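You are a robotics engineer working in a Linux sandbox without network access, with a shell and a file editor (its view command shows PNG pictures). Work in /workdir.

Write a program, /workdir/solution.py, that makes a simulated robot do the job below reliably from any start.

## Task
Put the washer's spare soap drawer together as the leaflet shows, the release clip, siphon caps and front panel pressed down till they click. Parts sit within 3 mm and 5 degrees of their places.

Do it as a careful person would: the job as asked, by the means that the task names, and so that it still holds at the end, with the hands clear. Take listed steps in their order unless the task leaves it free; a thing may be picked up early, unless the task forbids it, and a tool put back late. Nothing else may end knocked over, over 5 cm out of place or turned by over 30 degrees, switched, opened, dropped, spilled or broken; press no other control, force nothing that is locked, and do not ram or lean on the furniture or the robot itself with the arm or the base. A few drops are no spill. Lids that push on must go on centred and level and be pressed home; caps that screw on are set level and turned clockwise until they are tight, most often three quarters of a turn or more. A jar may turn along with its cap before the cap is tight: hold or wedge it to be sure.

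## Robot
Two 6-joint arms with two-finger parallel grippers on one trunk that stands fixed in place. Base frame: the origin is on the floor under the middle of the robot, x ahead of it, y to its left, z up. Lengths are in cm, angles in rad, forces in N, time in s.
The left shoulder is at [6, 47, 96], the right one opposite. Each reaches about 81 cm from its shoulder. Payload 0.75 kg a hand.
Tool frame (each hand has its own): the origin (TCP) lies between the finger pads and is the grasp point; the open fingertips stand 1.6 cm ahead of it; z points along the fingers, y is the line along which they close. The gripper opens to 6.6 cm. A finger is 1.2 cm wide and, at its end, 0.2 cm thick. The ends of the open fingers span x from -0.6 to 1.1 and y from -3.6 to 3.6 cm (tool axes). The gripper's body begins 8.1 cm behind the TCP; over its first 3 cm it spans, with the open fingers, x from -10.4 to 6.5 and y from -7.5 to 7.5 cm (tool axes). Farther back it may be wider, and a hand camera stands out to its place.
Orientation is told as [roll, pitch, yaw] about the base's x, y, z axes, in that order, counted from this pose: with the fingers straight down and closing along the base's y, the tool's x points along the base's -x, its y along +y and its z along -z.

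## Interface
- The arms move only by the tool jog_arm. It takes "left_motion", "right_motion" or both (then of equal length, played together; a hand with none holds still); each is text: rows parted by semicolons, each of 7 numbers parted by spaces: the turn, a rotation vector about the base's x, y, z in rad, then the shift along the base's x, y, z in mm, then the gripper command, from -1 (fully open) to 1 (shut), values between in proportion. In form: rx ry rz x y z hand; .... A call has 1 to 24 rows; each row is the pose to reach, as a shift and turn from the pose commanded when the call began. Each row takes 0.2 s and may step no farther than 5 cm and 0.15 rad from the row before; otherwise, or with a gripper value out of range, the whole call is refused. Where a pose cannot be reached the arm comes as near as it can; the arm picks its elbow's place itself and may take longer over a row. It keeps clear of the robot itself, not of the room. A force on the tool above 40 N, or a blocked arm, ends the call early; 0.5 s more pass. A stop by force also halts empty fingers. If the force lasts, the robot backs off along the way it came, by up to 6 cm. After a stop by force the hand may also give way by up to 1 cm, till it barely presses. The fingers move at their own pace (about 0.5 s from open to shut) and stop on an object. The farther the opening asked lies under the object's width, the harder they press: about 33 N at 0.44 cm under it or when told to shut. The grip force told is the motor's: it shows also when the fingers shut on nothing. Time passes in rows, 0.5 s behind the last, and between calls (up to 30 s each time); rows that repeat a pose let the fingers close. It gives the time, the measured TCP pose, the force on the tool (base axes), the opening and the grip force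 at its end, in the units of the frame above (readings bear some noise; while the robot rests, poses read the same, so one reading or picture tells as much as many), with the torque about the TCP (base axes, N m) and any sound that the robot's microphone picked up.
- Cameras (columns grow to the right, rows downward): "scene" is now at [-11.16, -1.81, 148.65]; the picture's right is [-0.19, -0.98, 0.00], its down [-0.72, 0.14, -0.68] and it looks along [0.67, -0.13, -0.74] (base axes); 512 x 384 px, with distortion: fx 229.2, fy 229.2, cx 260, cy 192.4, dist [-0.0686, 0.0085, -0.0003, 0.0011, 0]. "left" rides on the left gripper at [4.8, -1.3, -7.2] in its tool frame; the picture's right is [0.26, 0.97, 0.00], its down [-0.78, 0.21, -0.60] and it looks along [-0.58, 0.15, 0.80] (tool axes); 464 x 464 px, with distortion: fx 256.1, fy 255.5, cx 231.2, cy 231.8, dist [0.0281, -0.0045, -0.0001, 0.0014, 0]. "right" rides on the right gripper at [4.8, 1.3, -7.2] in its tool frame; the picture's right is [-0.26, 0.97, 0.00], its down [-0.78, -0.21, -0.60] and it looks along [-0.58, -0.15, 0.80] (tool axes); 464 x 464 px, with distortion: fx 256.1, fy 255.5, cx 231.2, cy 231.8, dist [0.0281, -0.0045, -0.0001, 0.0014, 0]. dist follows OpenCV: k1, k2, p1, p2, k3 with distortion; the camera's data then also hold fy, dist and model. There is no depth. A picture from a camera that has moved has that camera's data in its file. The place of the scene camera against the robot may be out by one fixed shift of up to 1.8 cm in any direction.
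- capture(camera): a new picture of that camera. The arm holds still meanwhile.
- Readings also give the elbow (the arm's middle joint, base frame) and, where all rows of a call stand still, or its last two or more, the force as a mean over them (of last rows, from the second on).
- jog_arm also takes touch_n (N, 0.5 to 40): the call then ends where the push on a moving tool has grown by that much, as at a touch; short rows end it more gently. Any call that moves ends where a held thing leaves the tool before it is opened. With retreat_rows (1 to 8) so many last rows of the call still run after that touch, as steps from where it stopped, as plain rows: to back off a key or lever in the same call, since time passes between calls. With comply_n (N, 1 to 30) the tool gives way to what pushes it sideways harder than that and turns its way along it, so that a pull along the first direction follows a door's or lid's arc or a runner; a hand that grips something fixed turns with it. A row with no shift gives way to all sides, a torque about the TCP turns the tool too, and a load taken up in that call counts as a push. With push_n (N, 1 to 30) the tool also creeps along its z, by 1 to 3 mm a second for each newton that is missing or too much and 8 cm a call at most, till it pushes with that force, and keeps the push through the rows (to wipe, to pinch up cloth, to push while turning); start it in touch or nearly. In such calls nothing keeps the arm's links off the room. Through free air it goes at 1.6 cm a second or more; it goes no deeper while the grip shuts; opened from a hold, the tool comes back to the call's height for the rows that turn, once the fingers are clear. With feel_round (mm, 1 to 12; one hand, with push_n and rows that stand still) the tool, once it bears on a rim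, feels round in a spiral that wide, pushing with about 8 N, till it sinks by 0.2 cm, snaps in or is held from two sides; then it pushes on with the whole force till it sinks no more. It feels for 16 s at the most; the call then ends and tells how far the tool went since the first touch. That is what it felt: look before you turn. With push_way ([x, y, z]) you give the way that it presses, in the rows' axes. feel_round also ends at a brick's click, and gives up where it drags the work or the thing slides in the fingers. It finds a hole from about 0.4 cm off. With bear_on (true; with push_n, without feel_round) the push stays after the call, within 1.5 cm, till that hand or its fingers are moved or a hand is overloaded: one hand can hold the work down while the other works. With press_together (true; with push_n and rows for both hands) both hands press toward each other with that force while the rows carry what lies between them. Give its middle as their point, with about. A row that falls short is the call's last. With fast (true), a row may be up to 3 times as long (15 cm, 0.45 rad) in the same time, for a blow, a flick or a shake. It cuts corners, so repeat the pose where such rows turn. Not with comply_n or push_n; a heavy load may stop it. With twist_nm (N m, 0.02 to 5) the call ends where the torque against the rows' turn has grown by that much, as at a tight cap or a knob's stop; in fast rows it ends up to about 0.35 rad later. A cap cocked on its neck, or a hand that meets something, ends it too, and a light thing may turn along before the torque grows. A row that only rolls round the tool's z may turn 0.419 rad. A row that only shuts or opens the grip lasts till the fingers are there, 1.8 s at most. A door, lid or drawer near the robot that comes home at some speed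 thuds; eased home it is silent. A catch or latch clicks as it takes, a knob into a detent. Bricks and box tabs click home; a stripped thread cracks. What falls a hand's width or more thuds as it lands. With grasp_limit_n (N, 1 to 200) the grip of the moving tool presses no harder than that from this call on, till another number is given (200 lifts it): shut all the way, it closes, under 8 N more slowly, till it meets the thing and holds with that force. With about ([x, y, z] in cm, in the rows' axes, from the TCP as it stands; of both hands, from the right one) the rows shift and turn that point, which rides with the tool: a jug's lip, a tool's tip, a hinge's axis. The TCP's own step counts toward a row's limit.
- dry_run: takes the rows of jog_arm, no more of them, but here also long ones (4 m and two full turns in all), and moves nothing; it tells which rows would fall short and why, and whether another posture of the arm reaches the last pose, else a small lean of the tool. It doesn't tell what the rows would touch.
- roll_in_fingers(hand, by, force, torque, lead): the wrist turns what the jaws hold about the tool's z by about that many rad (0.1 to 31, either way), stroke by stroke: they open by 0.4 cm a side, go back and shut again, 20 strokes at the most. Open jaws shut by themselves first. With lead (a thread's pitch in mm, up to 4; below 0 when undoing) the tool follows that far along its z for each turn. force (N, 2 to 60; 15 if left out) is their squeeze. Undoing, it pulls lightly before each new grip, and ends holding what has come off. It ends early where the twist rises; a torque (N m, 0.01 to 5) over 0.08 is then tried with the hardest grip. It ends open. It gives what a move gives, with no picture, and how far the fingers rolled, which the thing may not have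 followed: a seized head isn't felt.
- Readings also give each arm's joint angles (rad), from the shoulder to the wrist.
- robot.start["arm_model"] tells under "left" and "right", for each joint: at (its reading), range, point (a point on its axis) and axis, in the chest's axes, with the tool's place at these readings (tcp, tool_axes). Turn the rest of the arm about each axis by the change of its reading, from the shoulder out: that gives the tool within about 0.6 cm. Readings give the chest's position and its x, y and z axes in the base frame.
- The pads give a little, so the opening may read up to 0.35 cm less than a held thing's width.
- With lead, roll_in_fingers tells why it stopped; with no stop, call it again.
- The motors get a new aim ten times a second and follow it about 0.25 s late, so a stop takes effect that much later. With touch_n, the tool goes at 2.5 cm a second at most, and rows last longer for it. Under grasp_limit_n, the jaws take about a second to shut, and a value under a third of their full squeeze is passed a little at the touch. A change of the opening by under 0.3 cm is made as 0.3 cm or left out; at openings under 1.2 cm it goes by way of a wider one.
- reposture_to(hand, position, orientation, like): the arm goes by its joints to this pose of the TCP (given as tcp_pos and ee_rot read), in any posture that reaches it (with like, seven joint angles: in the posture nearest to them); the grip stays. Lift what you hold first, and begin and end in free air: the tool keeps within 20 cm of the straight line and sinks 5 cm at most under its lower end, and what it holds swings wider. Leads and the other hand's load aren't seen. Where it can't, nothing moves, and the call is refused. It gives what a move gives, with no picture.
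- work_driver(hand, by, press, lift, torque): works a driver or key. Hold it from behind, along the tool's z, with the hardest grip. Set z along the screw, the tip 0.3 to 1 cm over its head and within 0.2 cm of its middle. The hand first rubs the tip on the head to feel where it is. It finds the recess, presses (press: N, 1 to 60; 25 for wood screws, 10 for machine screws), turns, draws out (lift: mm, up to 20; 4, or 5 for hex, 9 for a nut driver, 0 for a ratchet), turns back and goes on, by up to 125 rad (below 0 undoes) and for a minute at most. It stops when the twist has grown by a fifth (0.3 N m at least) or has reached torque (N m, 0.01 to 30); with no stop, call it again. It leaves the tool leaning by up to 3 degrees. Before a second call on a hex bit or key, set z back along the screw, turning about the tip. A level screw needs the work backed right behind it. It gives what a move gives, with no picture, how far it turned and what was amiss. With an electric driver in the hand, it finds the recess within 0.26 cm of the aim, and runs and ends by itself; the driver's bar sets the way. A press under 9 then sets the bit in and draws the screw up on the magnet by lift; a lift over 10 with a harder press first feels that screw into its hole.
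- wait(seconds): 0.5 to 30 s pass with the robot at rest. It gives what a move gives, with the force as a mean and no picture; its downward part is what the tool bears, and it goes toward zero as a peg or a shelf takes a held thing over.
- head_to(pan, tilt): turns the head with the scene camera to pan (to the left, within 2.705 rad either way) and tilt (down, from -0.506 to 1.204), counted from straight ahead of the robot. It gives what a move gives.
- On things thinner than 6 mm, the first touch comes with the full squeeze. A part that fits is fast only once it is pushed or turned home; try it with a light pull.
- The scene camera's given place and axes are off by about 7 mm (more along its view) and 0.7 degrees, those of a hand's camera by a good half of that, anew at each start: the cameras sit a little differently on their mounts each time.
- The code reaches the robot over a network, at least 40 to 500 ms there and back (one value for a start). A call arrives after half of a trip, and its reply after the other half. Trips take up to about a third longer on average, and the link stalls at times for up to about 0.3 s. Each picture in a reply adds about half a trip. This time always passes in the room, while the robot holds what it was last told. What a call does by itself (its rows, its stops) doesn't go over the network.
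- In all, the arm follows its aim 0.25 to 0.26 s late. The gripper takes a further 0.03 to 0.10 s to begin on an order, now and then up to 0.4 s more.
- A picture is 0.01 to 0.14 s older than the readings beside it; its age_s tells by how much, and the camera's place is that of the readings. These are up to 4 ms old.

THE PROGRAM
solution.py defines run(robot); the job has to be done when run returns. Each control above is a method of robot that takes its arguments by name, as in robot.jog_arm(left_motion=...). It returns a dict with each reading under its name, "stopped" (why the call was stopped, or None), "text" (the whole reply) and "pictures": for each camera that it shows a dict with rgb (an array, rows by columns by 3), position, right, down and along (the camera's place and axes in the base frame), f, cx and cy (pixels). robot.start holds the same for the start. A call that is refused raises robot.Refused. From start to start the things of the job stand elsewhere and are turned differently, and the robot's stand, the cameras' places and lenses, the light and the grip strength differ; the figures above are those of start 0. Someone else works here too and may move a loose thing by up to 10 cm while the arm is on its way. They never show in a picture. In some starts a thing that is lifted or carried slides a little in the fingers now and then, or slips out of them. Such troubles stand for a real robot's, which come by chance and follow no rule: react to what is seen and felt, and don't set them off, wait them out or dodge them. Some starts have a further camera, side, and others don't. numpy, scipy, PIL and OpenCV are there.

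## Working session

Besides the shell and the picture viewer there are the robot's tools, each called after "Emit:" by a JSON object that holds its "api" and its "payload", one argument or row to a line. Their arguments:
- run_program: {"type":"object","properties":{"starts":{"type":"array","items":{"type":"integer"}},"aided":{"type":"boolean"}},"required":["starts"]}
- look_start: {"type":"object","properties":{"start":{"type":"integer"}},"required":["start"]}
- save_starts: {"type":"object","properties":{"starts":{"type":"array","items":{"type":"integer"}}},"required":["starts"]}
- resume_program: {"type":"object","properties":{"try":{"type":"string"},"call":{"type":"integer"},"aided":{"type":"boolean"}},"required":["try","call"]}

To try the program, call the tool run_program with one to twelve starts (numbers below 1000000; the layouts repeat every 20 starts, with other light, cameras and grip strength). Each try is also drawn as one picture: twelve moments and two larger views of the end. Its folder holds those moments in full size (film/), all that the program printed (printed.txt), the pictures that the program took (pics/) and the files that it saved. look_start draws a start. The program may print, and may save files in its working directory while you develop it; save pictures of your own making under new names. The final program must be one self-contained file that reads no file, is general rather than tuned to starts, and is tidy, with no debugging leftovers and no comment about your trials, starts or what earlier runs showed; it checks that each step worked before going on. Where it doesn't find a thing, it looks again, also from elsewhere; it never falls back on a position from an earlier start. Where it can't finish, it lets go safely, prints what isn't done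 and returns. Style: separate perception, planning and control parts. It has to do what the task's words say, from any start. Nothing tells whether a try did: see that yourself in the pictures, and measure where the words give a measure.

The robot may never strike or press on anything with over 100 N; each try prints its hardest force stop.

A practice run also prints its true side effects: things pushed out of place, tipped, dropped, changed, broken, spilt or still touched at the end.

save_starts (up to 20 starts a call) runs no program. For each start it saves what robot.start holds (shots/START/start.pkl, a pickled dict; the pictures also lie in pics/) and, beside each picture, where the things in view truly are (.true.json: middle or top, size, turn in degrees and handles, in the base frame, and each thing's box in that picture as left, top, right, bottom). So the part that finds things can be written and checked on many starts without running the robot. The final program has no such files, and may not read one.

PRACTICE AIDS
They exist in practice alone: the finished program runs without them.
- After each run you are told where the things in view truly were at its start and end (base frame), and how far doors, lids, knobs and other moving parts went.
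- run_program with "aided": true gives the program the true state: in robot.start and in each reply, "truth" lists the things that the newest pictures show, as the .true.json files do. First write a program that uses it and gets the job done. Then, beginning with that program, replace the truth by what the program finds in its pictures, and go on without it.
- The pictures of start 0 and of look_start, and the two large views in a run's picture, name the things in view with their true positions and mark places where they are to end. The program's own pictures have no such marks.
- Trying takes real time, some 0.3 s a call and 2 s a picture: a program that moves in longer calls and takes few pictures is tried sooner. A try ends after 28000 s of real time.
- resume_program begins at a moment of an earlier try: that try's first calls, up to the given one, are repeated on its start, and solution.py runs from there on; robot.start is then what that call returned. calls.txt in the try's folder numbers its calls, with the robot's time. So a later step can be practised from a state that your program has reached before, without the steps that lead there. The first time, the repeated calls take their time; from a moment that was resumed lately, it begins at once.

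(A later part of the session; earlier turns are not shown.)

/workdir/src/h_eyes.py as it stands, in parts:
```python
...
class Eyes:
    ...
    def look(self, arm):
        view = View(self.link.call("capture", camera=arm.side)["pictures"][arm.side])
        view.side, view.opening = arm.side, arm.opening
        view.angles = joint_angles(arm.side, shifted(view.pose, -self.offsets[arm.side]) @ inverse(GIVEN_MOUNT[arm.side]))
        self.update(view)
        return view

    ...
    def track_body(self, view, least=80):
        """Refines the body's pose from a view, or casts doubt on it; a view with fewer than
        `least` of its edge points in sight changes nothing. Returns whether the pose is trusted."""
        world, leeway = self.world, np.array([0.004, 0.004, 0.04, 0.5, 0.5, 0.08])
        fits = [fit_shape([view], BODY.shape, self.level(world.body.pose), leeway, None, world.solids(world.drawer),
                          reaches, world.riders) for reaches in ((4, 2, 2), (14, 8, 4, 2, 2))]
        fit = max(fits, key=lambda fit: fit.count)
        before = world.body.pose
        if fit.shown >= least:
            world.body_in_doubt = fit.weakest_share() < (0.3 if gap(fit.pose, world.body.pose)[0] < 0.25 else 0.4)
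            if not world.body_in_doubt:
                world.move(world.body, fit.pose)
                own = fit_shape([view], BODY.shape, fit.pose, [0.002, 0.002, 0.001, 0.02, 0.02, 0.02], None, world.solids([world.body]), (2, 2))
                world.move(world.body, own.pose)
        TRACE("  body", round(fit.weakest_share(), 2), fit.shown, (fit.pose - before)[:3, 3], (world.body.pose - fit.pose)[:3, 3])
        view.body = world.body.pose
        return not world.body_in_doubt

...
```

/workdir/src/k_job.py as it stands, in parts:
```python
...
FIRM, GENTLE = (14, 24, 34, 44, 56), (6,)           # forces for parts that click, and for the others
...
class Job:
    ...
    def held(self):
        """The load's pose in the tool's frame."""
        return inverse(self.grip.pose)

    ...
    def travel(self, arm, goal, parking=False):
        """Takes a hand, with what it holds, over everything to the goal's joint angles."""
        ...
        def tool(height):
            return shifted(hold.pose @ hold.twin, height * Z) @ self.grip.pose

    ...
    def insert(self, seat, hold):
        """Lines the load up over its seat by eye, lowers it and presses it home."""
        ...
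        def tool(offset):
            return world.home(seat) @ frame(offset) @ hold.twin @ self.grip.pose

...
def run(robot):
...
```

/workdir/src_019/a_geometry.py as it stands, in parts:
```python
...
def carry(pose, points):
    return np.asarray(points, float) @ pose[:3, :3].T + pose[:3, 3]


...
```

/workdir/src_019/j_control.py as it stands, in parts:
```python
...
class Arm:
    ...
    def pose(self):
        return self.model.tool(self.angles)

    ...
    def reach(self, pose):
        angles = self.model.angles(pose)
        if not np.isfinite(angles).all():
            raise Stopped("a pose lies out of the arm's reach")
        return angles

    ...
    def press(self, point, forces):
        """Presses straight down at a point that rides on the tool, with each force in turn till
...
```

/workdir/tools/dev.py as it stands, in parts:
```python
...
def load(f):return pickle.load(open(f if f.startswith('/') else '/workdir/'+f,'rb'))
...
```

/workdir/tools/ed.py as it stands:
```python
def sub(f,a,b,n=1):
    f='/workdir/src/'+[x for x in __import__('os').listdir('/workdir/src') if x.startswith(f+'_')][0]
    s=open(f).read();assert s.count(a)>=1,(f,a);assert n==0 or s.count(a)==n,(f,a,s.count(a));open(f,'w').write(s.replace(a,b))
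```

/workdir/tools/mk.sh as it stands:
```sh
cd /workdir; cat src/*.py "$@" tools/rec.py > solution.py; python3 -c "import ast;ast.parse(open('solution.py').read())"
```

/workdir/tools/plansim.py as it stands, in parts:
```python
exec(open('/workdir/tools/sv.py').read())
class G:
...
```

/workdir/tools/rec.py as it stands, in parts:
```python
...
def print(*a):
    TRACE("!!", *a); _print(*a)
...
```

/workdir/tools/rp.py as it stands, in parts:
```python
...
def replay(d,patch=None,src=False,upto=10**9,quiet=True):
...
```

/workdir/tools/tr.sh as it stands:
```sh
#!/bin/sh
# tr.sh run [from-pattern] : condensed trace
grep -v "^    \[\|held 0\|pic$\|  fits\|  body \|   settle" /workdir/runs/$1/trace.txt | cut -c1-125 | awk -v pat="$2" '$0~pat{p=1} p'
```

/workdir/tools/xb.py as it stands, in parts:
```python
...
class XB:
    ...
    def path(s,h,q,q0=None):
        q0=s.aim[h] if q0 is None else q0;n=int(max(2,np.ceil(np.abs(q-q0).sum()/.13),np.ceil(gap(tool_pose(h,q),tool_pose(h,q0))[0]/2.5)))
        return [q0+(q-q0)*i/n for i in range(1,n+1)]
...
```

Emit:
{"api": "run_program", "payload": {
  "starts": [48,55,62,63],
  "aided": true
}}

```text
start 48: the program ran to its end; ended at 687 s after 379 calls; force stops 0; side effects: none; picture: runs/020_start48/film.png
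truly, at the start (base frame, cm): soap drawer body middle [57.0, 1.9, 76.4], turned -99.0 degrees; softener insert middle [53.9, 20.6, 75.9], turned -75.0 degrees; bleach insert middle [44.9, -18.6, 75.9], turned -166.0 degrees; liquid detergent gate middle [32.5, 14.4, 76.8], turned 88.0 degrees; siphon cap middle [55.0, -13.9, 76.4], turned 0.0 degrees; siphon cap middle [57.9, -20.1, 76.4], turned -33.0 degrees; release clip middle [60.0, -15.2, 75.1], turned 142.0 degrees; drawer front panel middle [39.4, -0.5, 75.2], turned 89.0 degrees; almond nougat box middle [40.0, 30.0, 75.3], turned -88.0 degrees; olive soap box middle [39.0, 38.8, 75.7], turned -88.0 degrees; saffron tin middle [54.5, 30.5, 75.2], turned -95.0 degrees; sewing kit tin middle [53.0, 39.0, 75.2], turned -92.0 degrees
truly, at the end (base frame, cm): soap drawer body middle [44.5, 7.9, 76.4], turned -99.0 degrees; softener insert middle [39.5, 7.3, 76.9], turned -99.0 degrees; bleach insert middle [37.6, 2.9, 76.9], turned -99.0 degrees; liquid detergent gate middle [48.6, 12.0, 77.2], turned 81.0 degrees; siphon cap middle [38.8, 2.7, 78.0], turned 19.0 degrees; siphon cap middle [41.8, 6.9, 78.0], turned 19.0 degrees; release clip middle [50.6, 5.6, 77.7], turned -98.0 degrees; drawer front panel middle [33.7, 9.6, 77.7], turned -99.0 degrees; olive soap box middle [39.0, 38.8, 75.7], turned -88.0 degrees; almond nougat box middle [40.0, 30.0, 75.3], turned -88.0 degrees; brown parcel carton right bottom flap middle [37.0, 54.0, 74.5], turned to -0.0 degrees (shut 90.0, open 0.0); brown parcel carton back bottom flap middle [36.6, 57.5, 75.2], turned to 0.0 degrees (shut 90.0, open 0.0); sewing kit tin middle [53.0, 39.0, 75.2], turned -92.0 degrees; brown parcel carton back wall middle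 [46.0, 57.5, 75.2], turned to 178.0 degrees (shut 90.0, open 0.0); saffron tin middle [54.5, 30.5, 75.2], turned -95.0 degrees
truly, parts that move: brown parcel carton right bottom flap turns from 90 (shut) to 0 (open) degrees: -0 at the start, -0 to -0 on the way, -0 at the end; brown parcel carton back wall turns from 90 (shut) to 0 (open) degrees: 178 at the start, 178 to 178 on the way, 178 at the end; brown parcel carton back top flap turns from 90 (shut) to 0 (open) degrees: 0 at the start, 0 to 0 on the way, 0 at the end; brown parcel carton back bottom flap turns from 90 (shut) to 0 (open) degrees: 0 at the start, 0 to 0 on the way, 0 at the end; brown parcel carton right wall turns from 90 (shut) to 0 (open) degrees: 2 at the start, 2 to 2 on the way, 2 at the end; brown parcel carton right top flap turns from 90 (shut) to 0 (open) degrees: -0 at the start, -0 to -0 on the way, -0 at the end
calls 380 pics 71 cpu 99

start 55: the program ran to its end; ended at 619 s after 358 calls; force stops 0; side effects: none; picture: runs/020_start55/film.png
truly, at the start (base frame, cm): soap drawer body middle [50.2, 17.5, 76.4], turned -90.0 degrees; softener insert middle [26.8, 21.4, 75.9], turned 18.0 degrees; bleach insert middle [39.6, -4.8, 75.9], turned 82.0 degrees; liquid detergent gate middle [43.5, 35.5, 76.8], turned -116.0 degrees; siphon cap middle [48.1, 3.7, 76.4], turned -31.0 degrees; siphon cap middle [53.4, 2.2, 74.9], turned -68.0 degrees; release clip middle [60.4, 4.5, 75.1], turned 152.0 degrees; drawer front panel middle [34.4, 12.3, 75.2], turned 87.0 degrees; almond nougat box middle [35.0, 45.0, 75.3], turned -88.0 degrees; saffron tin middle [49.5, 45.5, 75.2], turned -95.0 degrees; olive soap box middle [34.0, 53.8, 75.7],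 turned -88.0 degrees; sewing kit tin middle [48.0, 54.0, 75.2], turned -92.0 degrees; soap drawer leaflet middle [75.8, 19.8, 87.3], turned -92.0 degrees
truly, at the end (base frame, cm): soap drawer body middle [49.7, 23.5, 76.4], turned -90.0 degrees; softener insert middle [44.8, 22.2, 76.9], turned -90.0 degrees; bleach insert middle [43.7, 17.4, 76.9], turned -90.0 degrees; liquid detergent gate middle [53.0, 28.2, 77.2], turned -90.0 degrees; siphon cap middle [47.2, 22.2, 78.0], turned -31.0 degrees; siphon cap middle [44.8, 17.4, 78.0], turned -144.0 degrees; release clip middle [56.0, 22.2, 77.7], turned 90.0 degrees; drawer front panel middle [38.8, 23.4, 77.7], turned -90.0 degrees; almond nougat box middle [35.0, 45.0, 75.3], turned -88.0 degrees; olive soap box middle [34.0, 53.8, 75.7], turned -88.0 degrees; saffron tin middle [49.5, 45.5, 75.2], turned -95.0 degrees; sewing kit tin middle [48.0, 54.0, 75.2], turned -92.0 degrees; brown parcel carton right bottom flap middle [32.0, 69.0, 74.5], turned to -0.0 degrees (shut 90.0, open 0.0)
truly, parts that move: brown parcel carton right top flap turns from 90 (shut) to 0 (open) degrees: -0 at the start, -0 to -0 on the way, -0 at the end; brown parcel carton right wall turns from 90 (shut) to 0 (open) degrees: 2 at the start, 2 to 2 on the way, 2 at the end; brown parcel carton right bottom flap turns from 90 (shut) to 0 (open) degrees: -0 at the start, -0 to -0 on the way, -0 at the end; brown parcel carton back top flap turns from 90 (shut) to 0 (open) degrees: 0 at the start, 0 to 0 on the way, 0 at the end; brown parcel carton back wall turns from 90 (shut) to 0 (open) degrees: 178 at the start, 178 to 178 on the way, 178 at the end; brown parcel carton back bottom flap turns from 90 (shut) to 0 (open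) degrees: 0 at the start, 0 to 0 on the way, 0 at the end
calls 359 pics 68 cpu 91

start 62: the program ran to its end; ended at 672 s after 389 calls; force stops 3, the hardest at 52 N; side effects: none; picture: runs/020_start62/film.png
truly, at the start (base frame, cm): soap drawer body middle [48.6, 6.2, 76.4], turned -81.0 degrees; softener insert middle [31.7, 23.1, 75.9], turned 158.0 degrees; bleach insert middle [26.8, -0.8, 75.9], turned 44.0 degrees; liquid detergent gate middle [35.3, -9.5, 76.8], turned 49.0 degrees; siphon cap middle [45.8, -9.5, 74.9], turned -147.0 degrees; siphon cap middle [59.4, -6.7, 76.4], turned 32.0 degrees; release clip middle [54.9, -11.9, 75.1], turned -143.0 degrees; drawer front panel middle [33.5, 6.8, 77.6], turned -90.0 degrees; almond nougat box middle [35.0, 35.0, 75.3], turned -88.0 degrees
truly, at the end (base frame, cm): soap drawer body middle [48.5, 5.5, 76.4], turned -80.0 degrees; softener insert middle [43.9, 3.4, 76.9], turned -80.0 degrees; bleach insert middle [43.7, -1.4, 76.9], turned -80.0 degrees; liquid detergent gate middle [50.9, 10.8, 77.2], turned 100.0 degrees; siphon cap middle [44.8, -1.2, 78.0], turned -104.0 degrees; siphon cap middle [46.2, 3.8, 78.0], turned 43.0 degrees; release clip middle [54.9, 5.4, 77.7], turned -81.0 degrees; drawer front panel middle [37.7, 3.6, 77.7], turned -80.0 degrees; olive soap box middle [34.0, 43.8, 75.7], turned -88.0 degrees; almond nougat box middle [35.0, 35.0, 75.3], turned -88.0 degrees; sewing kit tin middle [48.0, 44.0, 75.2], turned -92.0 degrees; saffron tin middle [49.5, 35.5, 75.2], turned -95.0 degrees; brown parcel carton back bottom flap middle [31.6, 62.5, 75.2], turned to 0.0 degrees (shut 90.0, open 0.0); brown parcel carton back wall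 middle [41.0, 62.5, 75.2], turned to 178.0 degrees (shut 90.0, open 0.0); brown parcel carton right top flap middle [50.0, 59.0, 74.5], turned to -0.0 degrees (shut 90.0, open 0.0); brown parcel carton back top flap middle [50.4, 62.5, 75.2], turned to 0.0 degrees (shut 90.0, open 0.0)
truly, parts that move: brown parcel carton right top flap turns from 90 (shut) to 0 (open) degrees: -0 at the start, -0 to -0 on the way, -0 at the end; brown parcel carton right wall turns from 90 (shut) to 0 (open) degrees: 2 at the start, 2 to 2 on the way, 2 at the end; brown parcel carton back top flap turns from 90 (shut) to 0 (open) degrees: 0 at the start, 0 to 0 on the way, 0 at the end; brown parcel carton back wall turns from 90 (shut) to 0 (open) degrees: 178 at the start, 178 to 178 on the way, 178 at the end; brown parcel carton back bottom flap turns from 90 (shut) to 0 (open) degrees: 0 at the start, 0 to 0 on the way, 0 at the end; brown parcel carton right bottom flap turns from 90 (shut) to 0 (open) degrees: -0 at the start, -0 to -0 on the way, -0 at the end
calls 390 pics 69 cpu 82

start 63: the program ran to its end; ended at 613 s after 316 calls; force stops 0; side effects: none; picture: runs/020_start63/film.png
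truly, at the start (base frame, cm): soap drawer body middle [49.1, 7.1, 76.4], turned -87.0 degrees; softener insert middle [42.0, 25.6, 75.9], turned 54.0 degrees; bleach insert middle [31.1, 18.1, 75.9], turned -136.0 degrees; liquid detergent gate middle [58.6, 27.3, 76.8], turned 79.0 degrees; siphon cap middle [53.4, -4.7, 76.4], turned 18.0 degrees; siphon cap middle [46.4, -16.9, 76.4], turned -20.0 degrees; release clip middle [62.2, -16.2, 75.1], turned -43.0 degrees; drawer front panel middle [31.9, 1.9, 77.6], turned -113.0 degrees; almond nougat box middle [35.0, 35.0, 75.3], turned -88.0 degrees; saffron tin middle [49.5, 35.5, 75.2], turned -95.0 degrees; olive soap box middle [34.0, 43.8, 75.7], turned -88.0 degrees; sewing kit tin middle [48.0, 44.0, 75.2], turned -92.0 degrees
truly, at the end (base frame, cm): soap drawer body middle [48.4, 6.7, 76.4], turned -87.0 degrees; softener insert middle [43.7, 5.1, 76.9], turned -86.0 degrees; bleach insert middle [42.7, 0.2, 76.9], turned -87.0 degrees; liquid detergent gate middle [51.5, 11.6, 77.2], turned 93.0 degrees; siphon cap middle [46.1, 5.2, 78.0], turned 24.0 degrees; siphon cap middle [43.9, 0.3, 78.0], turned 13.0 degrees; release clip middle [54.8, 5.7, 77.7], turned 93.0 degrees; drawer front panel middle [37.5, 6.0, 77.7], turned -86.0 degrees; olive soap box middle [34.0, 43.8, 75.7], turned -88.0 degrees; almond nougat box middle [35.0, 35.0, 75.3], turned -88.0 degrees; sewing kit tin middle [48.0, 44.0, 75.2], turned -92.0 degrees; saffron tin middle [49.5, 35.5, 75.2], turned -95.0 degrees; brown parcel carton back bottom flap middle [31.6, 62.5, 75.2], turned to 0.0 degrees (shut 90.0, open 0.0); brown parcel carton back wall middle [41.0, 62.5, 75.2], turned to 178.0 degrees (shut 90.0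, open 0.0); brown parcel carton back top flap middle [50.4, 62.5, 75.2], turned to 0.0 degrees (shut 90.0, open 0.0)
truly, parts that move: brown parcel carton back wall turns from 90 (shut) to 0 (open) degrees: 178 at the start, 178 to 178 on the way, 178 at the end; brown parcel carton back top flap turns from 90 (shut) to 0 (open) degrees: 0 at the start, 0 to 0 on the way, 0 at the end; brown parcel carton back bottom flap turns from 90 (shut) to 0 (open) degrees: 0 at the start, 0 to 0 on the way, 0 at the end; brown parcel carton right top flap turns from 90 (shut) to 0 (open) degrees: -0 at the start, -0 to -0 on the way, -0 at the end; brown parcel carton right wall turns from 90 (shut) to 0 (open) degrees: 2 at the start, 2 to 2 on the way, 2 at the end
calls 317 pics 62 cpu 75
```

```bash
cd /workdir && ls runs/020_start62 && sh tools/tr.sh 020_start62 "." | head -120
```

```text
calls.txt
film
film.png
pics
printed.txt
rec.pkl
solution.py
trace.txt
  found orange 0.63 0.83 [35.12 -9.21 76.63]
  found red 0.5 0.76 [ 54.74 -11.41  74.89]
  found blue 0.55 0.82 [31.26 23.5  75.77]
  found green 0.58 0.86 [26.56 -0.5  75.78]
  found pale 0.62 0.89 [33.2   7.09 77.36]
  found pale 0.48 0.74 [45.68 -9.12 74.69]
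  found pale 0.52 0.76 [59.26 -6.23 76.21]
detergent gate [('l', 20, 3.2), ('l', 20, 3.2)] t 109.1
  confirm 0.7 0.92 355 [ 0.04  0.1  -0.04]
  grasp [ 0.05 -0.04 -0.06] opening 3.1 3.2
  taken 0.59 [-0.02 -0.07  0.01]
  miss [ 0.06 -0.21  5.57] [-0.52  0.21  0.02]
  miss [ 0.07 -0.04  3.74] [ 0.02 -0.2   0.12]
  SLID 0.61 35 47 [ 0.37 -0.07 -0.3 ] [ 2.14  0.19 -0.79]
  miss [ 0.11  0.53 -0.26] [ 1.98  0.19 -1.05]
  press 6 [ 0.   -0.01 -0.02] [ 0.1 -1.3 10.5] 0.822
  clicked False drop 0.0
  seating detergent gate [-0.06  0.1   0.05] 1.3
release clip [('r', 10, 3.2), ('r', 10, 3.2), ('l', 30, 3.2), ('l', 30, 3.2)] t 182.4
  confirm 0.45 0.74 356 [0.03 0.08 0.05]
  grasp [-0.    0.07 -0.24] opening 3.13 3.2
  taken 0.42 [-0.    0.06  0.  ]
  down [0.13 0.05 0.25]
release clip [('l', 30, 3.2), ('l', 30, 3.2)] t 221.4
  confirm 0.65 0.93 355 [-0.03  0.15 -0.01]
  grasp [ 0.07 -0.11  0.06] opening 3.1 3.2
  taken 0.7 [-0.08 -0.06 -0.02]
  miss [-0.17 -0.26  3.37] [-0.38  0.93 -0.3 ]
  miss [0.02 0.01 1.39] [-0.29  0.35 -0.33]
  miss [-0.09  0.05  0.21] [ 0.11 -0.07  0.03]
  press 14 [ 0.06  0.03 -0.11] [-6.3  4.9 17.1] 1.024
# 131 jog_arm snap None False
  press 24 [ 0.07  0.03 -0.23] [13.6 -9.  26.4] 1.047
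  clicked True drop 0.0
  seating release clip [-0.1   0.    0.08] 0.7
softener insert [('l', 1, 4.3), ('l', 0, 4.3)] t 281.7
  confirm 0.87 1.16 516 [-0.05 -0.02  0.05]
  grasp [ 0.    0.06 -0.06] opening 4.18 4.3
  taken 0.79 [ 0.1  -0.01  0.03]
  SLID 0.78 32 189 [ 0.   -0.01 -1.06] [-0.02 -0.55  0.04]
  miss [-0.1  -0.05  5.24] [-0.36 -1.01  0.26]
  miss [ 0.03 -0.08  4.25] [-0.17 -0.16 -0.05]
  miss [-0.01  0.02  0.06] [-0.55  0.15  0.16]
  press 6 [-0.02  0.03 -0.1 ] [ 5.3 -5.5 10.5] 0.98
  clicked False drop 0.0
  seating softener insert [-0.04 -0.   -0.02] 0.4
bleach insert [('l', 10, 0.3), ('l', 10, 0.3)] t 354.7
  confirm 0.69 0.97 507 [-0.01  0.   -0.06]
  grasp [-0.13  0.15 -0.14] opening 0.18 0.3
  taken 0.61 [ 0.03  0.13 -0.01]
  miss [ 0.48 -0.14  6.54] [ 0.48 -2.51 -0.04]
  miss [0.08 0.   4.33] [-0.14 -0.11 -0.01]
  miss [ 0.04 -0.    1.33] [0.2  1.66 0.23]
  clicked False drop 1.25
  seating bleach insert [ 0.02 -0.03 -0.03] 0.5
siphon cap [('r', 30, 1.8), ('r', 30, 1.8)] t 402.5
  confirm 0.55 0.79 211 [-0.    0.1  -0.03]
  grasp [-0.19 -0.05  0.02] opening 1.66 1.8
  taken 0.53 [ 0.06  0.11 -0.01]
  miss [ 0.13 -0.15  4.88] [-0.03 -0.88  0.01]
  miss [-0.03  0.    3.08] [-0.    0.09 -0.15]
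  SLID 0.6 18 22 [-0.23 -0.28  0.08] [ 5.59  0.21 -0.08]
  miss [-0.03  0.01  0.25] [ 3.61  3.71 -0.43]
# 237 jog_arm snap None False
  press 14 [-0.03 -0.09 -0.28] [-3.4 -4.7 15.5] 0.948
  clicked True drop 0.0
  seating siphon cap [ 0.    0.   -0.01] 1.6
siphon cap [('r', 0, 1.8), ('r', 0, 1.8), ('r', 30, 1.8), ('r', 60, 1.8)] t 453.3
  confirm 0.58 0.84 219 [ 0.06  0.05 -0.01]
  grasp [0.08 0.07 0.05] opening 1.66 1.8
  taken 0.58 [ 0.1   0.02 -0.02]
  down [0.12 0.05 0.11]
siphon cap [('r', 30, 1.8), ('r', 60, 1.8)] t 489.1
  confirm 0.57 0.83 204 [ 0.27  0.09 -0.  ]
  grasp [-0.22 -0.21 -0.11] opening 1.66 1.8
  taken 0.54 [-0.19 -0.04  0.02]
  miss [ 0.11 -0.09  4.8 ] [-0.62  0.91  0.01]
  miss [ 0.06 -0.01  3.03] [-0.2   0.39 -0.14]
  SLID 0.93 10 14 [ 0.01 -0.28  0.05] [ 2.46 -0.23 -0.23]
  miss [0.14 0.05 0.24] [-0.47  2.43  0.12]
  press 14 [-0.07 -0.09 -0.18] [-4.2 -2.4 19.2] 0.922
# 297 jog_arm snap None False
  press 24 [-0.05 -0.17 -0.27] [-0.7  0.8 26.9] 0.943
  clicked True drop 0.0
  seating siphon cap [-0.02 -0.   -0.04] 1.9
front panel [('l', 0, 1.4), ('l', 0, 1.4)] t 540.8
  confirm 0.72 0.97 348 [-0.04 -0.01  0.01]
  grasp [-0.01  0.07 -0.02] opening 1.3 1.4
  taken 0.78 [-0.01 -0.01 -0.01]
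  miss [ 0.06 -0.22  7.41] [-0.61 -0.59  0.1 ]
  miss [ 0.09 -0.05  5.32] [ 0.32 -0.13 -0.04]
# 334 jog_arm snap None False
  miss [ 0.04 -0.01  0.01] [0.5  0.36 0.12]
  press 14 [ 0.   -0.01 -0.03] [-3.5  6.7 15.4] 0.784
  press 24 [-0.03 -0.03 -0.05] [ 3.1 -4.  26.3] 0.803
  press 34 [-0.17 -0.07 -0.12] [-2.1  2.5 33.2] 0.822
# 340 jog_arm None stopped in row 3 (left hand): the force on the tool passed its limit at 42 N (the readings are from after 
  clicked False drop 0.0
  seating front panel [-0.03 -0.01  0.03] 0.2
  press 14 [ 0.01 -0.03 -0.01] [ 0.3 -0.3 18.4] 0.769
  press 24 [ 0.01 -0.03 -0.03] [ 2.4 -3.6 28.2] 0.787
  press 34 [-0.3  -0.09 -0.13] [-0.4  0.2 35.4] 0.806
# 356 jog_arm None stopped in row 3 (left hand): the force on the tool passed its limit at 52 N (the readings are from after 
  fingertip [ 0.07 -0.04  0.19] clicked False
  seating front panel [-0.02 -0.    0.14] 0.6
  press 14 [ 0.   -0.   -0.01] [ 0.4 -0.5 19.3] 0.794
  press 24 [-0.03 -0.02 -0.02] [-0.9  1.7 26.3] 0.813
  press 34 [-0.26 -0.09 -0.06] [-3.   2.5 38.4] 0.832
# 374 jog_arm None stopped in row 2 (left hand): the force on the tool passed its limit at 44 N (the readings are from after 
  fingertip [ 0.13 -0.09  0.14] clicked False
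  seating front panel [ 0.01 -0.02  0.13] 0.5
  seating detergent gate [-0.02 -0.01  0.05] 0.6
  seating release clip [0.03 0.01 0.05] 1.5
  seating softener insert [-0.03 -0.09  0.01] 0.4
  seating bleach insert [-0.04  0.01 -0.02] 0.4
  seating siphon cap [-0.03 -0.03 -0.08] 0.7
  seating siphon cap [-0.03  0.04 -0.12] 0.7
  seating front panel [-0.03 -0.03  0.03] 0.3
!! calls 390 pics 69 cpu 82
```

```bash
cd /workdir && for r in 48 55 63; do echo == $r; sh tools/tr.sh 020_start$r "." | grep -v "confirm\|grasp\|taken\|  miss\|found\|press" ; done
```

```text
== 48
slide drawer body [-12.   6.] 0.0
front panel [('r', 5, 1.95), ('r', 5, 1.95)] t 105.3
  SLID 0.54 53 68 [ 0.07 -0.    0.24] [ 3.36 -0.85 -0.08]
  down [0.14 0.25 0.42]
slide drawer body [-12.   6.] 0.0
body search False [45.61  7.66 73.72]
detergent gate [('l', 0, 3.2), ('l', 0, 3.2)] t 215.7
  clicked False drop 0.0
  seating detergent gate [-0.06  0.13  0.06] 1.6
release clip [('r', 20, 2.4), ('r', 20, 2.4), ('l', 30, 2.4), ('l', 30, 2.4)] t 265.4
  down [ 0.08 -0.03  0.14]
release clip [('l', 30, 2.4), ('l', 30, 2.4)] t 308.5
# 166 jog_arm snap None False
  clicked True drop 0.0
  seating release clip [-0.03 -0.03 -0.03] 2.6
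softener insert [('l', 0, 4.3), ('l', 0, 4.3)] t 358.0
  clicked False drop 0.25
  seating softener insert [ 0.01  0.   -0.05] 0.5
bleach insert [('r', 10, 4.3), ('r', 10, 4.3)] t 402.7
  clicked False drop 1.5
  seating bleach insert [-0.01 -0.01 -0.02] 0.5
siphon cap [('r', 30, 1.8), ('r', 30, 1.8)] t 448.8
  SLID 0.67 17 24 [-0.05 -0.06  0.11] [-4.01  1.08 -0.04]
# 263 jog_arm snap None False
  clicked True drop 0.0
  seating siphon cap [ 0.04 -0.04  0.03] 1.2
siphon cap [('r', 10, 1.8), ('r', 10, 1.8)] t 502.6
  SLID 0.6 25 32 [ 0.12  0.06 -0.19] [-1.1   0.61 -0.11]
  SLID 0.51 19 22 [-0.13 -0.11  0.16] [ 1.54 -0.17  0.05]
# 304 jog_arm snap None False
  clicked True drop 0.0
  seating siphon cap [-0.05 -0.01  0.01] 0.9
front panel [('r', 45, 1.95), ('r', 50, 1.95), ('r', 20, 1.4), ('r', 20, 1.4)] t 564.4
  down [0.01 0.06 0.24]
front panel [('r', 20, 1.4), ('r', 20, 1.4)] t 600.0
# 364 jog_arm snap None False
  clicked True drop 0.0
  seating front panel [-0.02 -0.    0.1 ] 0.2
  seating detergent gate [-0.08  0.03  0.08] 0.5
  seating release clip [ 0.01 -0.04 -0.02] 0.5
  seating softener insert [ 0.03 -0.05  0.01] 0.2
  seating bleach insert [-0.06 -0.05 -0.02] 0.5
  seating siphon cap [ 0.03 -0.03 -0.06] 0.4
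  seating siphon cap [ 0.   -0.04 -0.03] 0.7
  seating front panel [-0.04  0.04 -0.01] 0.3
!! calls 380 pics 71 cpu 99
== 55
detergent gate [('l', 0, 1.4), ('l', 0, 1.4)] t 114.5
  clicked False drop 0.0
  seating detergent gate [0.02 0.   0.08] 0.2
slide drawer body [0. 6.] 0.0
body search False [50.54 23.39 73.74]
release clip [('l', 40, 3.2), ('l', 40, 3.2)] t 232.5
  SLID 0.4 29 33 [-0.05 -0.07  0.06] [ 0.23  3.5  -2.35]
# 119 jog_arm snap None False
  clicked True drop 0.0
  seating release clip [-0.17 -0.02  0.1 ] 0.8
softener insert [('l', 1, 4.3), ('l', 0, 4.3)] t 268.8
  clicked False drop 0.25
  seating softener insert [0.02 0.01 0.03] 0.4
bleach insert [('l', 20, 4.3), ('l', 20, 4.3)] t 313.9
  clicked False drop 1.5
  seating bleach insert [ 0.06  0.03 -0.05] 0.6
siphon cap [('l', 10, 1.8), ('l', 10, 1.8)] t 356.0
# 216 jog_arm snap None False
  clicked True drop 0.0
  seating siphon cap [-0.03 -0.02 -0.04] 1.2
siphon cap [('l', 20, 1.8), ('l', 20, 1.8), ('l', 30, 1.8), ('l', 60, 1.8)] t 398.6
  SLID 0.53 35 40 [ 0.02 -0.   -0.23] [ 3.19 -0.91  0.03]
  down [-0.09  0.09 -0.07]
siphon cap [('l', 30, 1.8), ('l', 60, 1.8)] t 441.7
  SLID 0.91 10 12 [-0.14 -0.19  0.03] [2.14 0.53 0.18]
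# 278 jog_arm snap None False
  clicked True drop 0.0
  seating siphon cap [-0.01 -0.02 -0.04] 1.6
front panel [('l', 35, 1.95), ('l', 60, 1.95), ('l', 0, 1.4), ('l', 0, 1.4)] t 494.4
  down [ 0.06 -0.01  0.29]
front panel [('l', 0, 1.4), ('l', 0, 1.4)] t 532.9
  SLID 0.64 54 63 [-0.01 -0.04 -0.34] [-0.27  0.13 -0.11]
# 343 jog_arm snap None False
  clicked True drop 0.0
  seating front panel [0.03 0.04 0.12] 0.3
  seating detergent gate [-0.   -0.01  0.1 ] 0.2
  seating release clip [ 0.04 -0.04 -0.05] 0.5
  seating softener insert [-0.04 -0.09  0.01] 0.2
  seating bleach insert [ 0.02 -0.07 -0.01] 0.7
  seating siphon cap [-0.05 -0.04 -0.08] 0.3
  seating siphon cap [ 0.07 -0.05 -0.1 ] 0.6
  seating front panel [-0.05  0.01  0.11] 0.5
!! calls 359 pics 68 cpu 91
== 63
detergent gate [('l', 10, 1.4), ('l', 10, 1.4)] t 108.3
  SLID 0.61 36 47 [-0.    0.03  0.08] [ 0.58 -0.71  0.37]
  clicked False drop 0.0
  seating detergent gate [-0.04  0.03  0.1 ] 0.2
release clip [('r', 20, 2.4), ('r', 20, 2.4), ('l', 30, 2.4), ('l', 30, 2.4)] t 191.1
  down [0.08 0.01 0.15]
release clip [('l', 30, 2.4), ('l', 30, 2.4)] t 240.4
# 126 jog_arm snap None False
  clicked True drop 0.0
  seating release clip [-0.01  0.01 -0.04] 0.6
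softener insert [('l', 0, 4.3), ('l', 0, 4.3)] t 295.7
  clicked False drop 0.25
  seating softener insert [-0.02 -0.09 -0.05] 0.5
bleach insert [('l', 10, 4.3), ('l', 10, 4.3)] t 346.1
  clicked False drop 1.5
  seating bleach insert [-0.02 -0.   -0.  ] 0.4
siphon cap [('r', 30, 1.8), ('r', 30, 1.8)] t 413.5
# 229 jog_arm snap None False
  clicked True drop 0.0
  seating siphon cap [-0.03  0.02 -0.01] 1.9
siphon cap [('r', 20, 1.8), ('r', 20, 1.8)] t 468.4
# 261 jog_arm snap None False
  clicked True drop 0.0
  seating siphon cap [ 0.04 -0.01 -0.  ] 1.9
front panel [('l', 1, 1.4), ('l', 0, 1.4)] t 516.3
# 302 jog_arm snap None False
  clicked True drop 0.0
  seating front panel [-0.01  0.02  0.01] 0.2
  seating detergent gate [-0.02 -0.03  0.08] 0.8
  seating release clip [ 0.01 -0.   -0.03] 0.7
  seating softener insert [-0.03  0.01  0.  ] 0.2
  seating bleach insert [-0.01 -0.1  -0.01] 0.8
  seating siphon cap [-0.02  0.01 -0.06] 0.2
  seating siphon cap [ 0.05 -0.08 -0.11] 0.3
  seating front panel [-0.03 -0.05 -0.  ] 0.2
!! calls 317 pics 62 cpu 75
```

```bash
cd /workdir && cat tools/rp.py; python3 - <<'E'
import pickle
L=pickle.load(open('/workdir/runs/020_start55/rec.pkl','rb'))
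for i in (330,336,340):
    for j in range(i,i+8):
        if L[j][0]=='capture':
            print(j,L[j][2].get('truth'));break
E
```

```text
"""replay(dir, patch=None, src=None): runs the recorded solution (or src) against the recorded replies; returns its namespace"""
import pickle,sys,glob,os,re,traceback,io,contextlib
os.environ['OMP_NUM_THREADS']='1'
import numpy as np,cv2
class End(BaseException):pass
class Fake:
    class Refused(Exception):pass
    def __init__(s,log,upto):s.log=log;s.start=log[0][2];s.i=0;s.upto=upto
    def __getattr__(s,name):
        def call(**k):
            s.i+=1
            if s.i>=min(len(s.log),s.upto) :raise End('end at %d'%s.i)
            if s.log[s.i][0]!=name:raise End(f'diverged at {s.i}: {name} vs {s.log[s.i][0]}')
            if isinstance(s.log[s.i][2],str):raise s.Refused(s.log[s.i][2])
            return s.log[s.i][2]
        return call
def replay(d,patch=None,src=False,upto=10**9,quiet=True):
    d=glob.glob('/workdir/runs/'+d)[0]
    code=''.join(open(f).read() for f in sorted(glob.glob('/workdir/src/*.py'))) if src else open(d+'/solution.py').read().split('# ---- development only')[0]
    ns={'TRACE':(lambda *a:None) if quiet else print,'SAY':(lambda *a:None) if quiet else print};exec(compile(code,'sol','exec'),ns);f=Fake(pickle.load(open(d+'/rec.pkl','rb')),upto);ns['fake']=f
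    J=ns['Job'];i0=J.__init__
    def init(s,r):i0(s,r);ns['job']=s
    J.__init__=init
    if patch:patch(ns)
    np.set_printoptions(precision=2,suppress=True,linewidth=200)
    if quiet:ns['print']=lambda *a,**k:None
    try:ns['run'](f)
    except (End,Exception) as e:
        tb=e.__traceback__;ns['frames']={}
        while tb:ns['frames'][tb.tb_frame.f_code.co_name]=tb.tb_frame.f_locals;tb=tb.tb_next
        print('replay:',repr(e))
    return ns
def overlay(ns,view,items,z=2,crop=None,title=''):
    im=view.rgb[:,:,::-1].copy();im[view.blocked]*=0.8
    im=np.clip((im/np.percentile(im,99))**0.8*230,0,255)
    im=cv2.resize(im.astype(np.uint8),None,fx=z,fy=z,interpolation=cv2.INTER_CUBIC);allp=[]
    for k,(sh,T) in enumerate(items):
        px=ns['seen_edges'](view,sh,T,[o for j,o in enumerate(items) if j!=k])[1];allp.append(px)
        for u,v in px:cv2.circle(im,(int(((u+.5)*z-.5)*16),int(((v+.5)*z-.5)*16)),11,[(255,255,0),(0,255,255),(255,0,255),(0,0,255)][min(k,3)],-1,cv2.LINE_AA,4)
    if crop:
        c=np.array(crop[1:]) if len(crop)>1 else (allp[0].min(0)+allp[0].max(0))/2 if len(allp[0]) else np.array([232,232])
        im=cv2.getRectSubPix(im,(int(crop[0]*z),)*2,tuple(np.round(c*z)-.5))
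    cv2.putText(im,title,(5,16),0,.5,(0,255,255),1);return im
def sheet(ims,cols,out='/workdir/v/a.png'):
    ims=list(ims)
    while len(ims)%cols:ims.append(ims[0]*0)
    cv2.imwrite(out,np.vstack([np.hstack(ims[i:i+cols]) for i in range(0,len(ims),cols)]))
342 [{'name': 'soap drawer body', 'centre': [49.7, 23.4, 76.4], 'size': [17.0, 20.7, 4.8], 'yaw': -90.0, 'tilt': 0, 'foot_top_z': [74.0, 78.8]}, {'name': 'softener insert', 'centre': [44.9, 22.2, 76.9], 'size': [4.3, 9.0, 3.8], 'yaw': -90.0, 'tilt': 0, 'foot_top_z': [75.0, 78.8]}, {'name': 'bleach insert', 'centre': [43.7, 17.3, 76.9], 'size': [4.3, 6.6, 3.8], 'yaw': -90.0, 'tilt': 0, 'foot_top_z': [75.0, 78.8]}, {'name': 'liquid detergent gate', 'centre': [53.0, 28.2, 77.2], 'size': [6.9, 1.6, 5.6], 'yaw': -90.0, 'tilt': 0, 'foot_top_z': [74.4, 80.0]}, {'name': 'siphon cap', 'centre': [47.2, 22.2, 78.0], 'size': [1.8, 1.8, 4.8], 'yaw': -31.0, 'tilt': 0, 'foot_top_z': [75.6, 80.4]}, {'name': 'siphon cap', 'centre': [44.9, 17.3, 78.0], 'size': [1.8, 1.8, 4.8], 'yaw': -144.0, 'tilt': 0, 'foot_top_z': [75.6, 80.4]}, {'name': 'release clip', 'centre': [56.0, 22.2, 77.7], 'size': [2.4, 3.2, 2.2], 'yaw': 91.0, 'tilt': 0, 'foot_top_z': [76.6, 78.8]}, {'name': 'drawer front panel', 'centre': [38.8, 23.4, 77.8], 'size': [19.0, 2.4, 7.2], 'yaw': -90.0, 'tilt': 0, 'foot_top_z': [74.2, 81.5]}, {'name': 'almond nougat box', 'centre': [35.0, 45.0, 75.3], 'size': [5.0, 12.5, 2.6], 'yaw': -88.0, 'tilt': 0, 'foot_top_z': [74.0, 76.6]}, {'name': 'saffron tin', 'centre': [49.5, 45.5, 75.2], 'size': [4.6, 6.6, 2.4], 'yaw': -95.0, 'tilt': 0, 'foot_top_z': [74.0, 76.4]}, {'name': 'olive soap box', 'centre': [34.0, 53.8, 75.7], 'size': [5.4, 8.5, 3.4], 'yaw': -88.0, 'tilt': 0, 'foot_top_z': [74.0, 77.4]}, {'name': 'sewing kit tin', 'centre':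 [48.0, 54.0, 75.2], 'size': [5.6, 9.2, 2.4], 'yaw': -92.0, 'tilt': 0, 'foot_top_z': [74.0, 76.4]}, {'name': 'soap drawer leaflet', 'centre': [75.8, 19.8, 87.3], 'size': [42.0, 19.3, 26.5], 'yaw': -92.0, 'tilt': 0, 'foot_top_z': [74.0, 100.5]}]
342 [{'name': 'soap drawer body', 'centre': [49.7, 23.4, 76.4], 'size': [17.0, 20.7, 4.8], 'yaw': -90.0, 'tilt': 0, 'foot_top_z': [74.0, 78.8]}, {'name': 'softener insert', 'centre': [44.9, 22.2, 76.9], 'size': [4.3, 9.0, 3.8], 'yaw': -90.0, 'tilt': 0, 'foot_top_z': [75.0, 78.8]}, {'name': 'bleach insert', 'centre': [43.7, 17.3, 76.9], 'size': [4.3, 6.6, 3.8], 'yaw': -90.0, 'tilt': 0, 'foot_top_z': [75.0, 78.8]}, {'name': 'liquid detergent gate', 'centre': [53.0, 28.2, 77.2], 'size': [6.9, 1.6, 5.6], 'yaw': -90.0, 'tilt': 0, 'foot_top_z': [74.4, 80.0]}, {'name': 'siphon cap', 'centre': [47.2, 22.2, 78.0], 'size': [1.8, 1.8, 4.8], 'yaw': -31.0, 'tilt': 0, 'foot_top_z': [75.6, 80.4]}, {'name': 'siphon cap', 'centre': [44.9, 17.3, 78.0], 'size': [1.8, 1.8, 4.8], 'yaw': -144.0, 'tilt': 0, 'foot_top_z': [75.6, 80.4]}, {'name': 'release clip', 'centre': [56.0, 22.2, 77.7], 'size': [2.4, 3.2, 2.2], 'yaw': 91.0, 'tilt': 0, 'foot_top_z': [76.6, 78.8]}, {'name': 'drawer front panel', 'centre': [38.8, 23.4, 77.8], 'size': [19.0, 2.4, 7.2], 'yaw': -90.0, 'tilt': 0, 'foot_top_z': [74.2, 81.5]}, {'name': 'almond nougat box', 'centre': [35.0, 45.0, 75.3], 'size': [5.0, 12.5, 2.6], 'yaw': -88.0, 'tilt': 0, 'foot_top_z': [74.0, 76.6]}, {'name': 'saffron tin', 'centre': [49.5, 45.5, 75.2], 'size': [4.6, 6.6, 2.4], 'yaw': -95.0, 'tilt': 0, 'foot_top_z': [74.0, 76.4]}, {'name': 'olive soap box', 'centre': [34.0, 53.8, 75.7], 'size': [5.4, 8.5, 3.4], 'yaw': -88.0, 'tilt': 0, 'foot_top_z': [74.0, 77.4]}, {'name': 'sewing kit tin', 'centre': [48.0, 54.0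, 75.2], 'size': [5.6, 9.2, 2.4], 'yaw': -92.0, 'tilt': 0, 'foot_top_z': [74.0, 76.4]}, {'name': 'soap drawer leaflet', 'centre': [75.8, 19.8, 87.3], 'size': [42.0, 19.3, 26.5], 'yaw': -92.0, 'tilt': 0, 'foot_top_z': [74.0, 100.5]}]
```

```bash
cd /workdir && cat runs/020_start55/printed.txt; head -5 runs/020_start55/calls.txt; cat > tools/held.py <<'E'
"""held.py run... : for each track_held, stayed/slid support and error of both against truth (relative to the body)"""
import sys;sys.path.insert(0,'/workdir/tools')
from rp import *
NAME={'detergent gate':'liquid detergent gate','front panel':'drawer front panel'}
def patch(ns):
    E=ns['Eyes'];f=E.track_held;fs=ns['fit_shape'];carry=ns['carry']
    def th(s,part,view,held):
        out=f(s,part,view,held);fk=ns['fake']
        T=fk.log[fk.i][2].get('truth') or []
        body=next((t for j in range(fk.i,0,-1) if isinstance(fk.log[j][2],dict) for t in fk.log[j][2].get('truth') or [] if t['name']=='soap drawer body'),None)
        off=np.array(body['centre'])-s.world.body.middle*(1,1,0)-(0,0,s.world.table+2.4)
        off[:2]=np.array(body['centre'][:2])-s.world.body.pose[:2,3]
        c=[np.array(t['centre'])-off for t in T if t['name']==NAME.get(part.name,part.name)]
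        if c and out is not None:
            mid=part.kind.shape.middle
            a=carry(view.tool@held,mid);b=carry(view.tool@out,mid);c=min(c,key=lambda c:np.linalg.norm(c-a))
            L=ns['last']
            if L[0].strip()=='SLID' or np.linalg.norm(b-c)>0.3:print(fk.i,part.name[:8],L[:4],'before',a-c,'after',b-c,'z %.1f'%(c[2]-s.world.table))
        return out
    E.track_held=th
    def TR(*a):
        if a[0].strip() in('held','SLID'):ns['last']=a
    ns['TRACE']=TR
for r in sys.argv[1:]:
    print('==',r);replay(r,patch)
E
export OMP_NUM_THREADS=1; (python3 tools/held.py 020_start48 020_start55 > /tmp/a.txt & python3 tools/held.py 020_start62 020_start63 > /tmp/b.txt; wait); cat /tmp/a.txt /tmp/b.txt
```

```text
calls 359 pics 68 cpu 91
1 3.0 s jog_arm
2 3.9 s reposture_to
3 6.4 s jog_arm
4 7.3 s reposture_to
5 7.3 s capture
== 020_start48
53 front pa ('  SLID', np.float64(0.54), 53, 68) before [-0.19  0.2  -0.01] after [-0.12  0.2   0.2 ] z 4.9
249 siphon c ('  held', np.float64(0.56), 34, 35) before [-0.04  0.31 -0.17] after [-0.03  0.3  -0.17] z 9.2
261 siphon c ('  SLID', np.float64(0.67), 17, 24) before [-0.08 -0.01 -0.13] after [-0.21 -0.14 -0.02] z 4.2
282 siphon c ('  SLID', np.float64(0.6), 25, 32) before [ 0.02  0.12 -0.12] after [ 0.12  0.17 -0.31] z 9.1
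287 siphon c ('  SLID', np.float64(0.51), 19, 22) before [ 0.1   0.21 -0.27] after [ 0.01  0.12 -0.1 ] z 7.3
323 front pa ('  held', np.float64(0.74), 76, 86) before [-0.11 -0.2   0.15] after [-0.06 -0.27  0.13] z 6.6
363 front pa ('  held', np.float64(0.61), 57, 66) before [-0.04  0.36 -0.08] after [-0.05  0.36 -0.09] z 3.8
== 020_start55
117 release  ('  SLID', np.float64(0.4), 29, 33) before [-0.16 -0.05  0.11] after [-0.21 -0.12  0.17] z 3.8
238 siphon c ('  SLID', np.float64(0.53), 35, 40) before [-0.06  0.08  0.13] after [-0.06  0.09 -0.18] z 4.4
276 siphon c ('  SLID', np.float64(0.91), 10, 12) before [-0.06 -0.05  0.03] after [-0.17 -0.18  0.06] z 4.1
299 front pa ('  held', np.float64(0.69), 77, 78) before [-0.04 -0.3   0.17] after [-0.02 -0.28  0.18] z 7.0
325 front pa ('  SLID', np.float64(0.64), 54, 63) before [-0.07 -0.02  0.27] after [-0.09 -0.05 -0.07] z 10.9
== 020_start62
69 detergen ('  SLID', np.float64(0.61), 35, 47) before [-0.03 -0.01  0.06] after [ 0.41 -0.06 -0.24] z 3.2
91 release  ('  held', np.float64(0.61), 70, 74) before [ 0.19 -0.23  0.07] after [ 0.22 -0.24  0.11] z 4.7
154 softener ('  SLID', np.float64(0.78), 32, 189) before [ 0.01 -0.12  1.15] after [ 0.02 -0.14  0.09] z 8.1
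236 siphon c ('  SLID', np.float64(0.6), 18, 22) before [ 0.06  0.05 -0.06] after [-0.09 -0.1   0.06] z 4.2
295 siphon c ('  SLID', np.float64(0.93), 10, 14) before [-0.15 -0.17  0.04] after [-0.14 -0.38  0.08] z 4.2
== 020_start63
66 detergen ('  SLID', np.float64(0.61), 36, 47) before [-0.14  0.05 -0.09] after [-0.16  0.1  -0.01] z 3.3
282 front pa ('  held', np.float64(0.55), 58, 62) before [-0.11  0.21 -0.16] after [-0.1   0.26 -0.13] z 10.9
```

```bash
cd /workdir && python3 - <<'E'
import sys; sys.path.insert(0,'/workdir/tools')
from ed import sub
sub('k','''        self.travel(arm, arm.reach(tool((seat.guided + 2.5) * Z)))
        look()
''','''        self.travel(arm, arm.reach(tool((seat.guided + 2.5) * Z)))
        look()
        clicks = self.link.clicks
''')
sub('k','''        if not hold.drop:
            part.clicked = arm.press(self.held[:3, 3], FIRM if part.kind.clicks else GENTLE)
''','''        part.clicked = self.link.clicks > clicks
        if not hold.drop and not part.clicked:
            part.clicked = arm.press(self.held[:3, 3], FIRM if part.kind.clicks else GENTLE)
''')
E
cat > tools/chk.py <<'E'
"""chk.py run-glob... : final truth errors (aided runs) and the troubles in the trace"""
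import sys,glob,pickle,re,numpy as np
np.set_printoptions(precision=1,suppress=True)
HOME={'liquid detergent gate':[(-4.7,3.35,3.2)],'release clip':[(1.3,6.35,3.7)],'softener insert':[(1.3,-4.8,2.9)],'bleach insert':[(6,-6,2.9)],'siphon cap':[(1.3,-2.45,4),(6,-4.84,4)],'drawer front panel':[(0,-10.9,3.7)]}
for g in sys.argv[1:]:
  for d in sorted(glob.glob('/workdir/runs/'+g),key=lambda d:int(d.split('start')[-1])):
    L=pickle.load(open(d+'/rec.pkl','rb'));last={}
    for n,k,o in L:
        if n=='capture' and isinstance(o,dict) and o.get('truth'):
            b=[t for t in o['truth'] if t['name']=='soap drawer body']
            if b:
                b=b[0];a=np.radians(b['yaw']);R=np.array([[np.cos(a),np.sin(a),0],[-np.sin(a),np.cos(a),0],[0,0,1]])
                for name,hs in HOME.items():
                    ts=[t for t in o['truth'] if t['name']==name]
                    for i,h in enumerate(hs):
                        es=[(np.linalg.norm(R@(np.array(t['centre'])-(*b['centre'][:2],74))-h),t['tilt'],0 if 'cap' in name else abs((t['yaw']-b['yaw']+90)%180-90)) for t in ts]
                        if len(es)==len(hs):last[name[-11:]+str(i)]=min(es)
    T=open(d+'/trace.txt').read().split('\n')
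    bad={k:np.array(v) for k,v in last.items() if v[0]>0.25 or v[1]>3 or v[2]>3}
    t=[o['time_s'] for n,k,o in L if isinstance(o,dict) and 'time_s' in o][-1]
    print(d.split('/')[-1],'t',t,'worst %.2f'%max([v[0] for v in last.values()]+[0]),'BAD %s'%bad if bad else 'ok','snaps',sum('snap' in l for l in T),'thud',sum('thud' in l for l in T),'blocked',sum('blocked' in l for l in T),'tips',sum('fingertip' in l for l in T),'stops',sum('stopped in' in l for l in T))
    for l in T:
        if (l.startswith('!!') and 'calls' not in l) or l.startswith(('slide','review')) :print('     ',l[:150])
E
python3 tools/chk.py '020*'; sh tools/mk.sh
```

```text
020_start48 t 687.0 worst 0.13 ok snaps 4 thud 0 blocked 0 tips 0 stops 0
      slide drawer body [-12.   6.] 0.0
      slide drawer body [-12.   6.] 0.0
020_start55 t 618.6 worst 0.12 ok snaps 4 thud 0 blocked 0 tips 0 stops 0
      slide drawer body [0. 6.] 0.0
020_start62 t 671.5 worst 0.12 ok snaps 4 thud 0 blocked 0 tips 2 stops 3
020_start63 t 613.0 worst 0.20 ok snaps 4 thud 0 blocked 0 tips 0 stops 0
```

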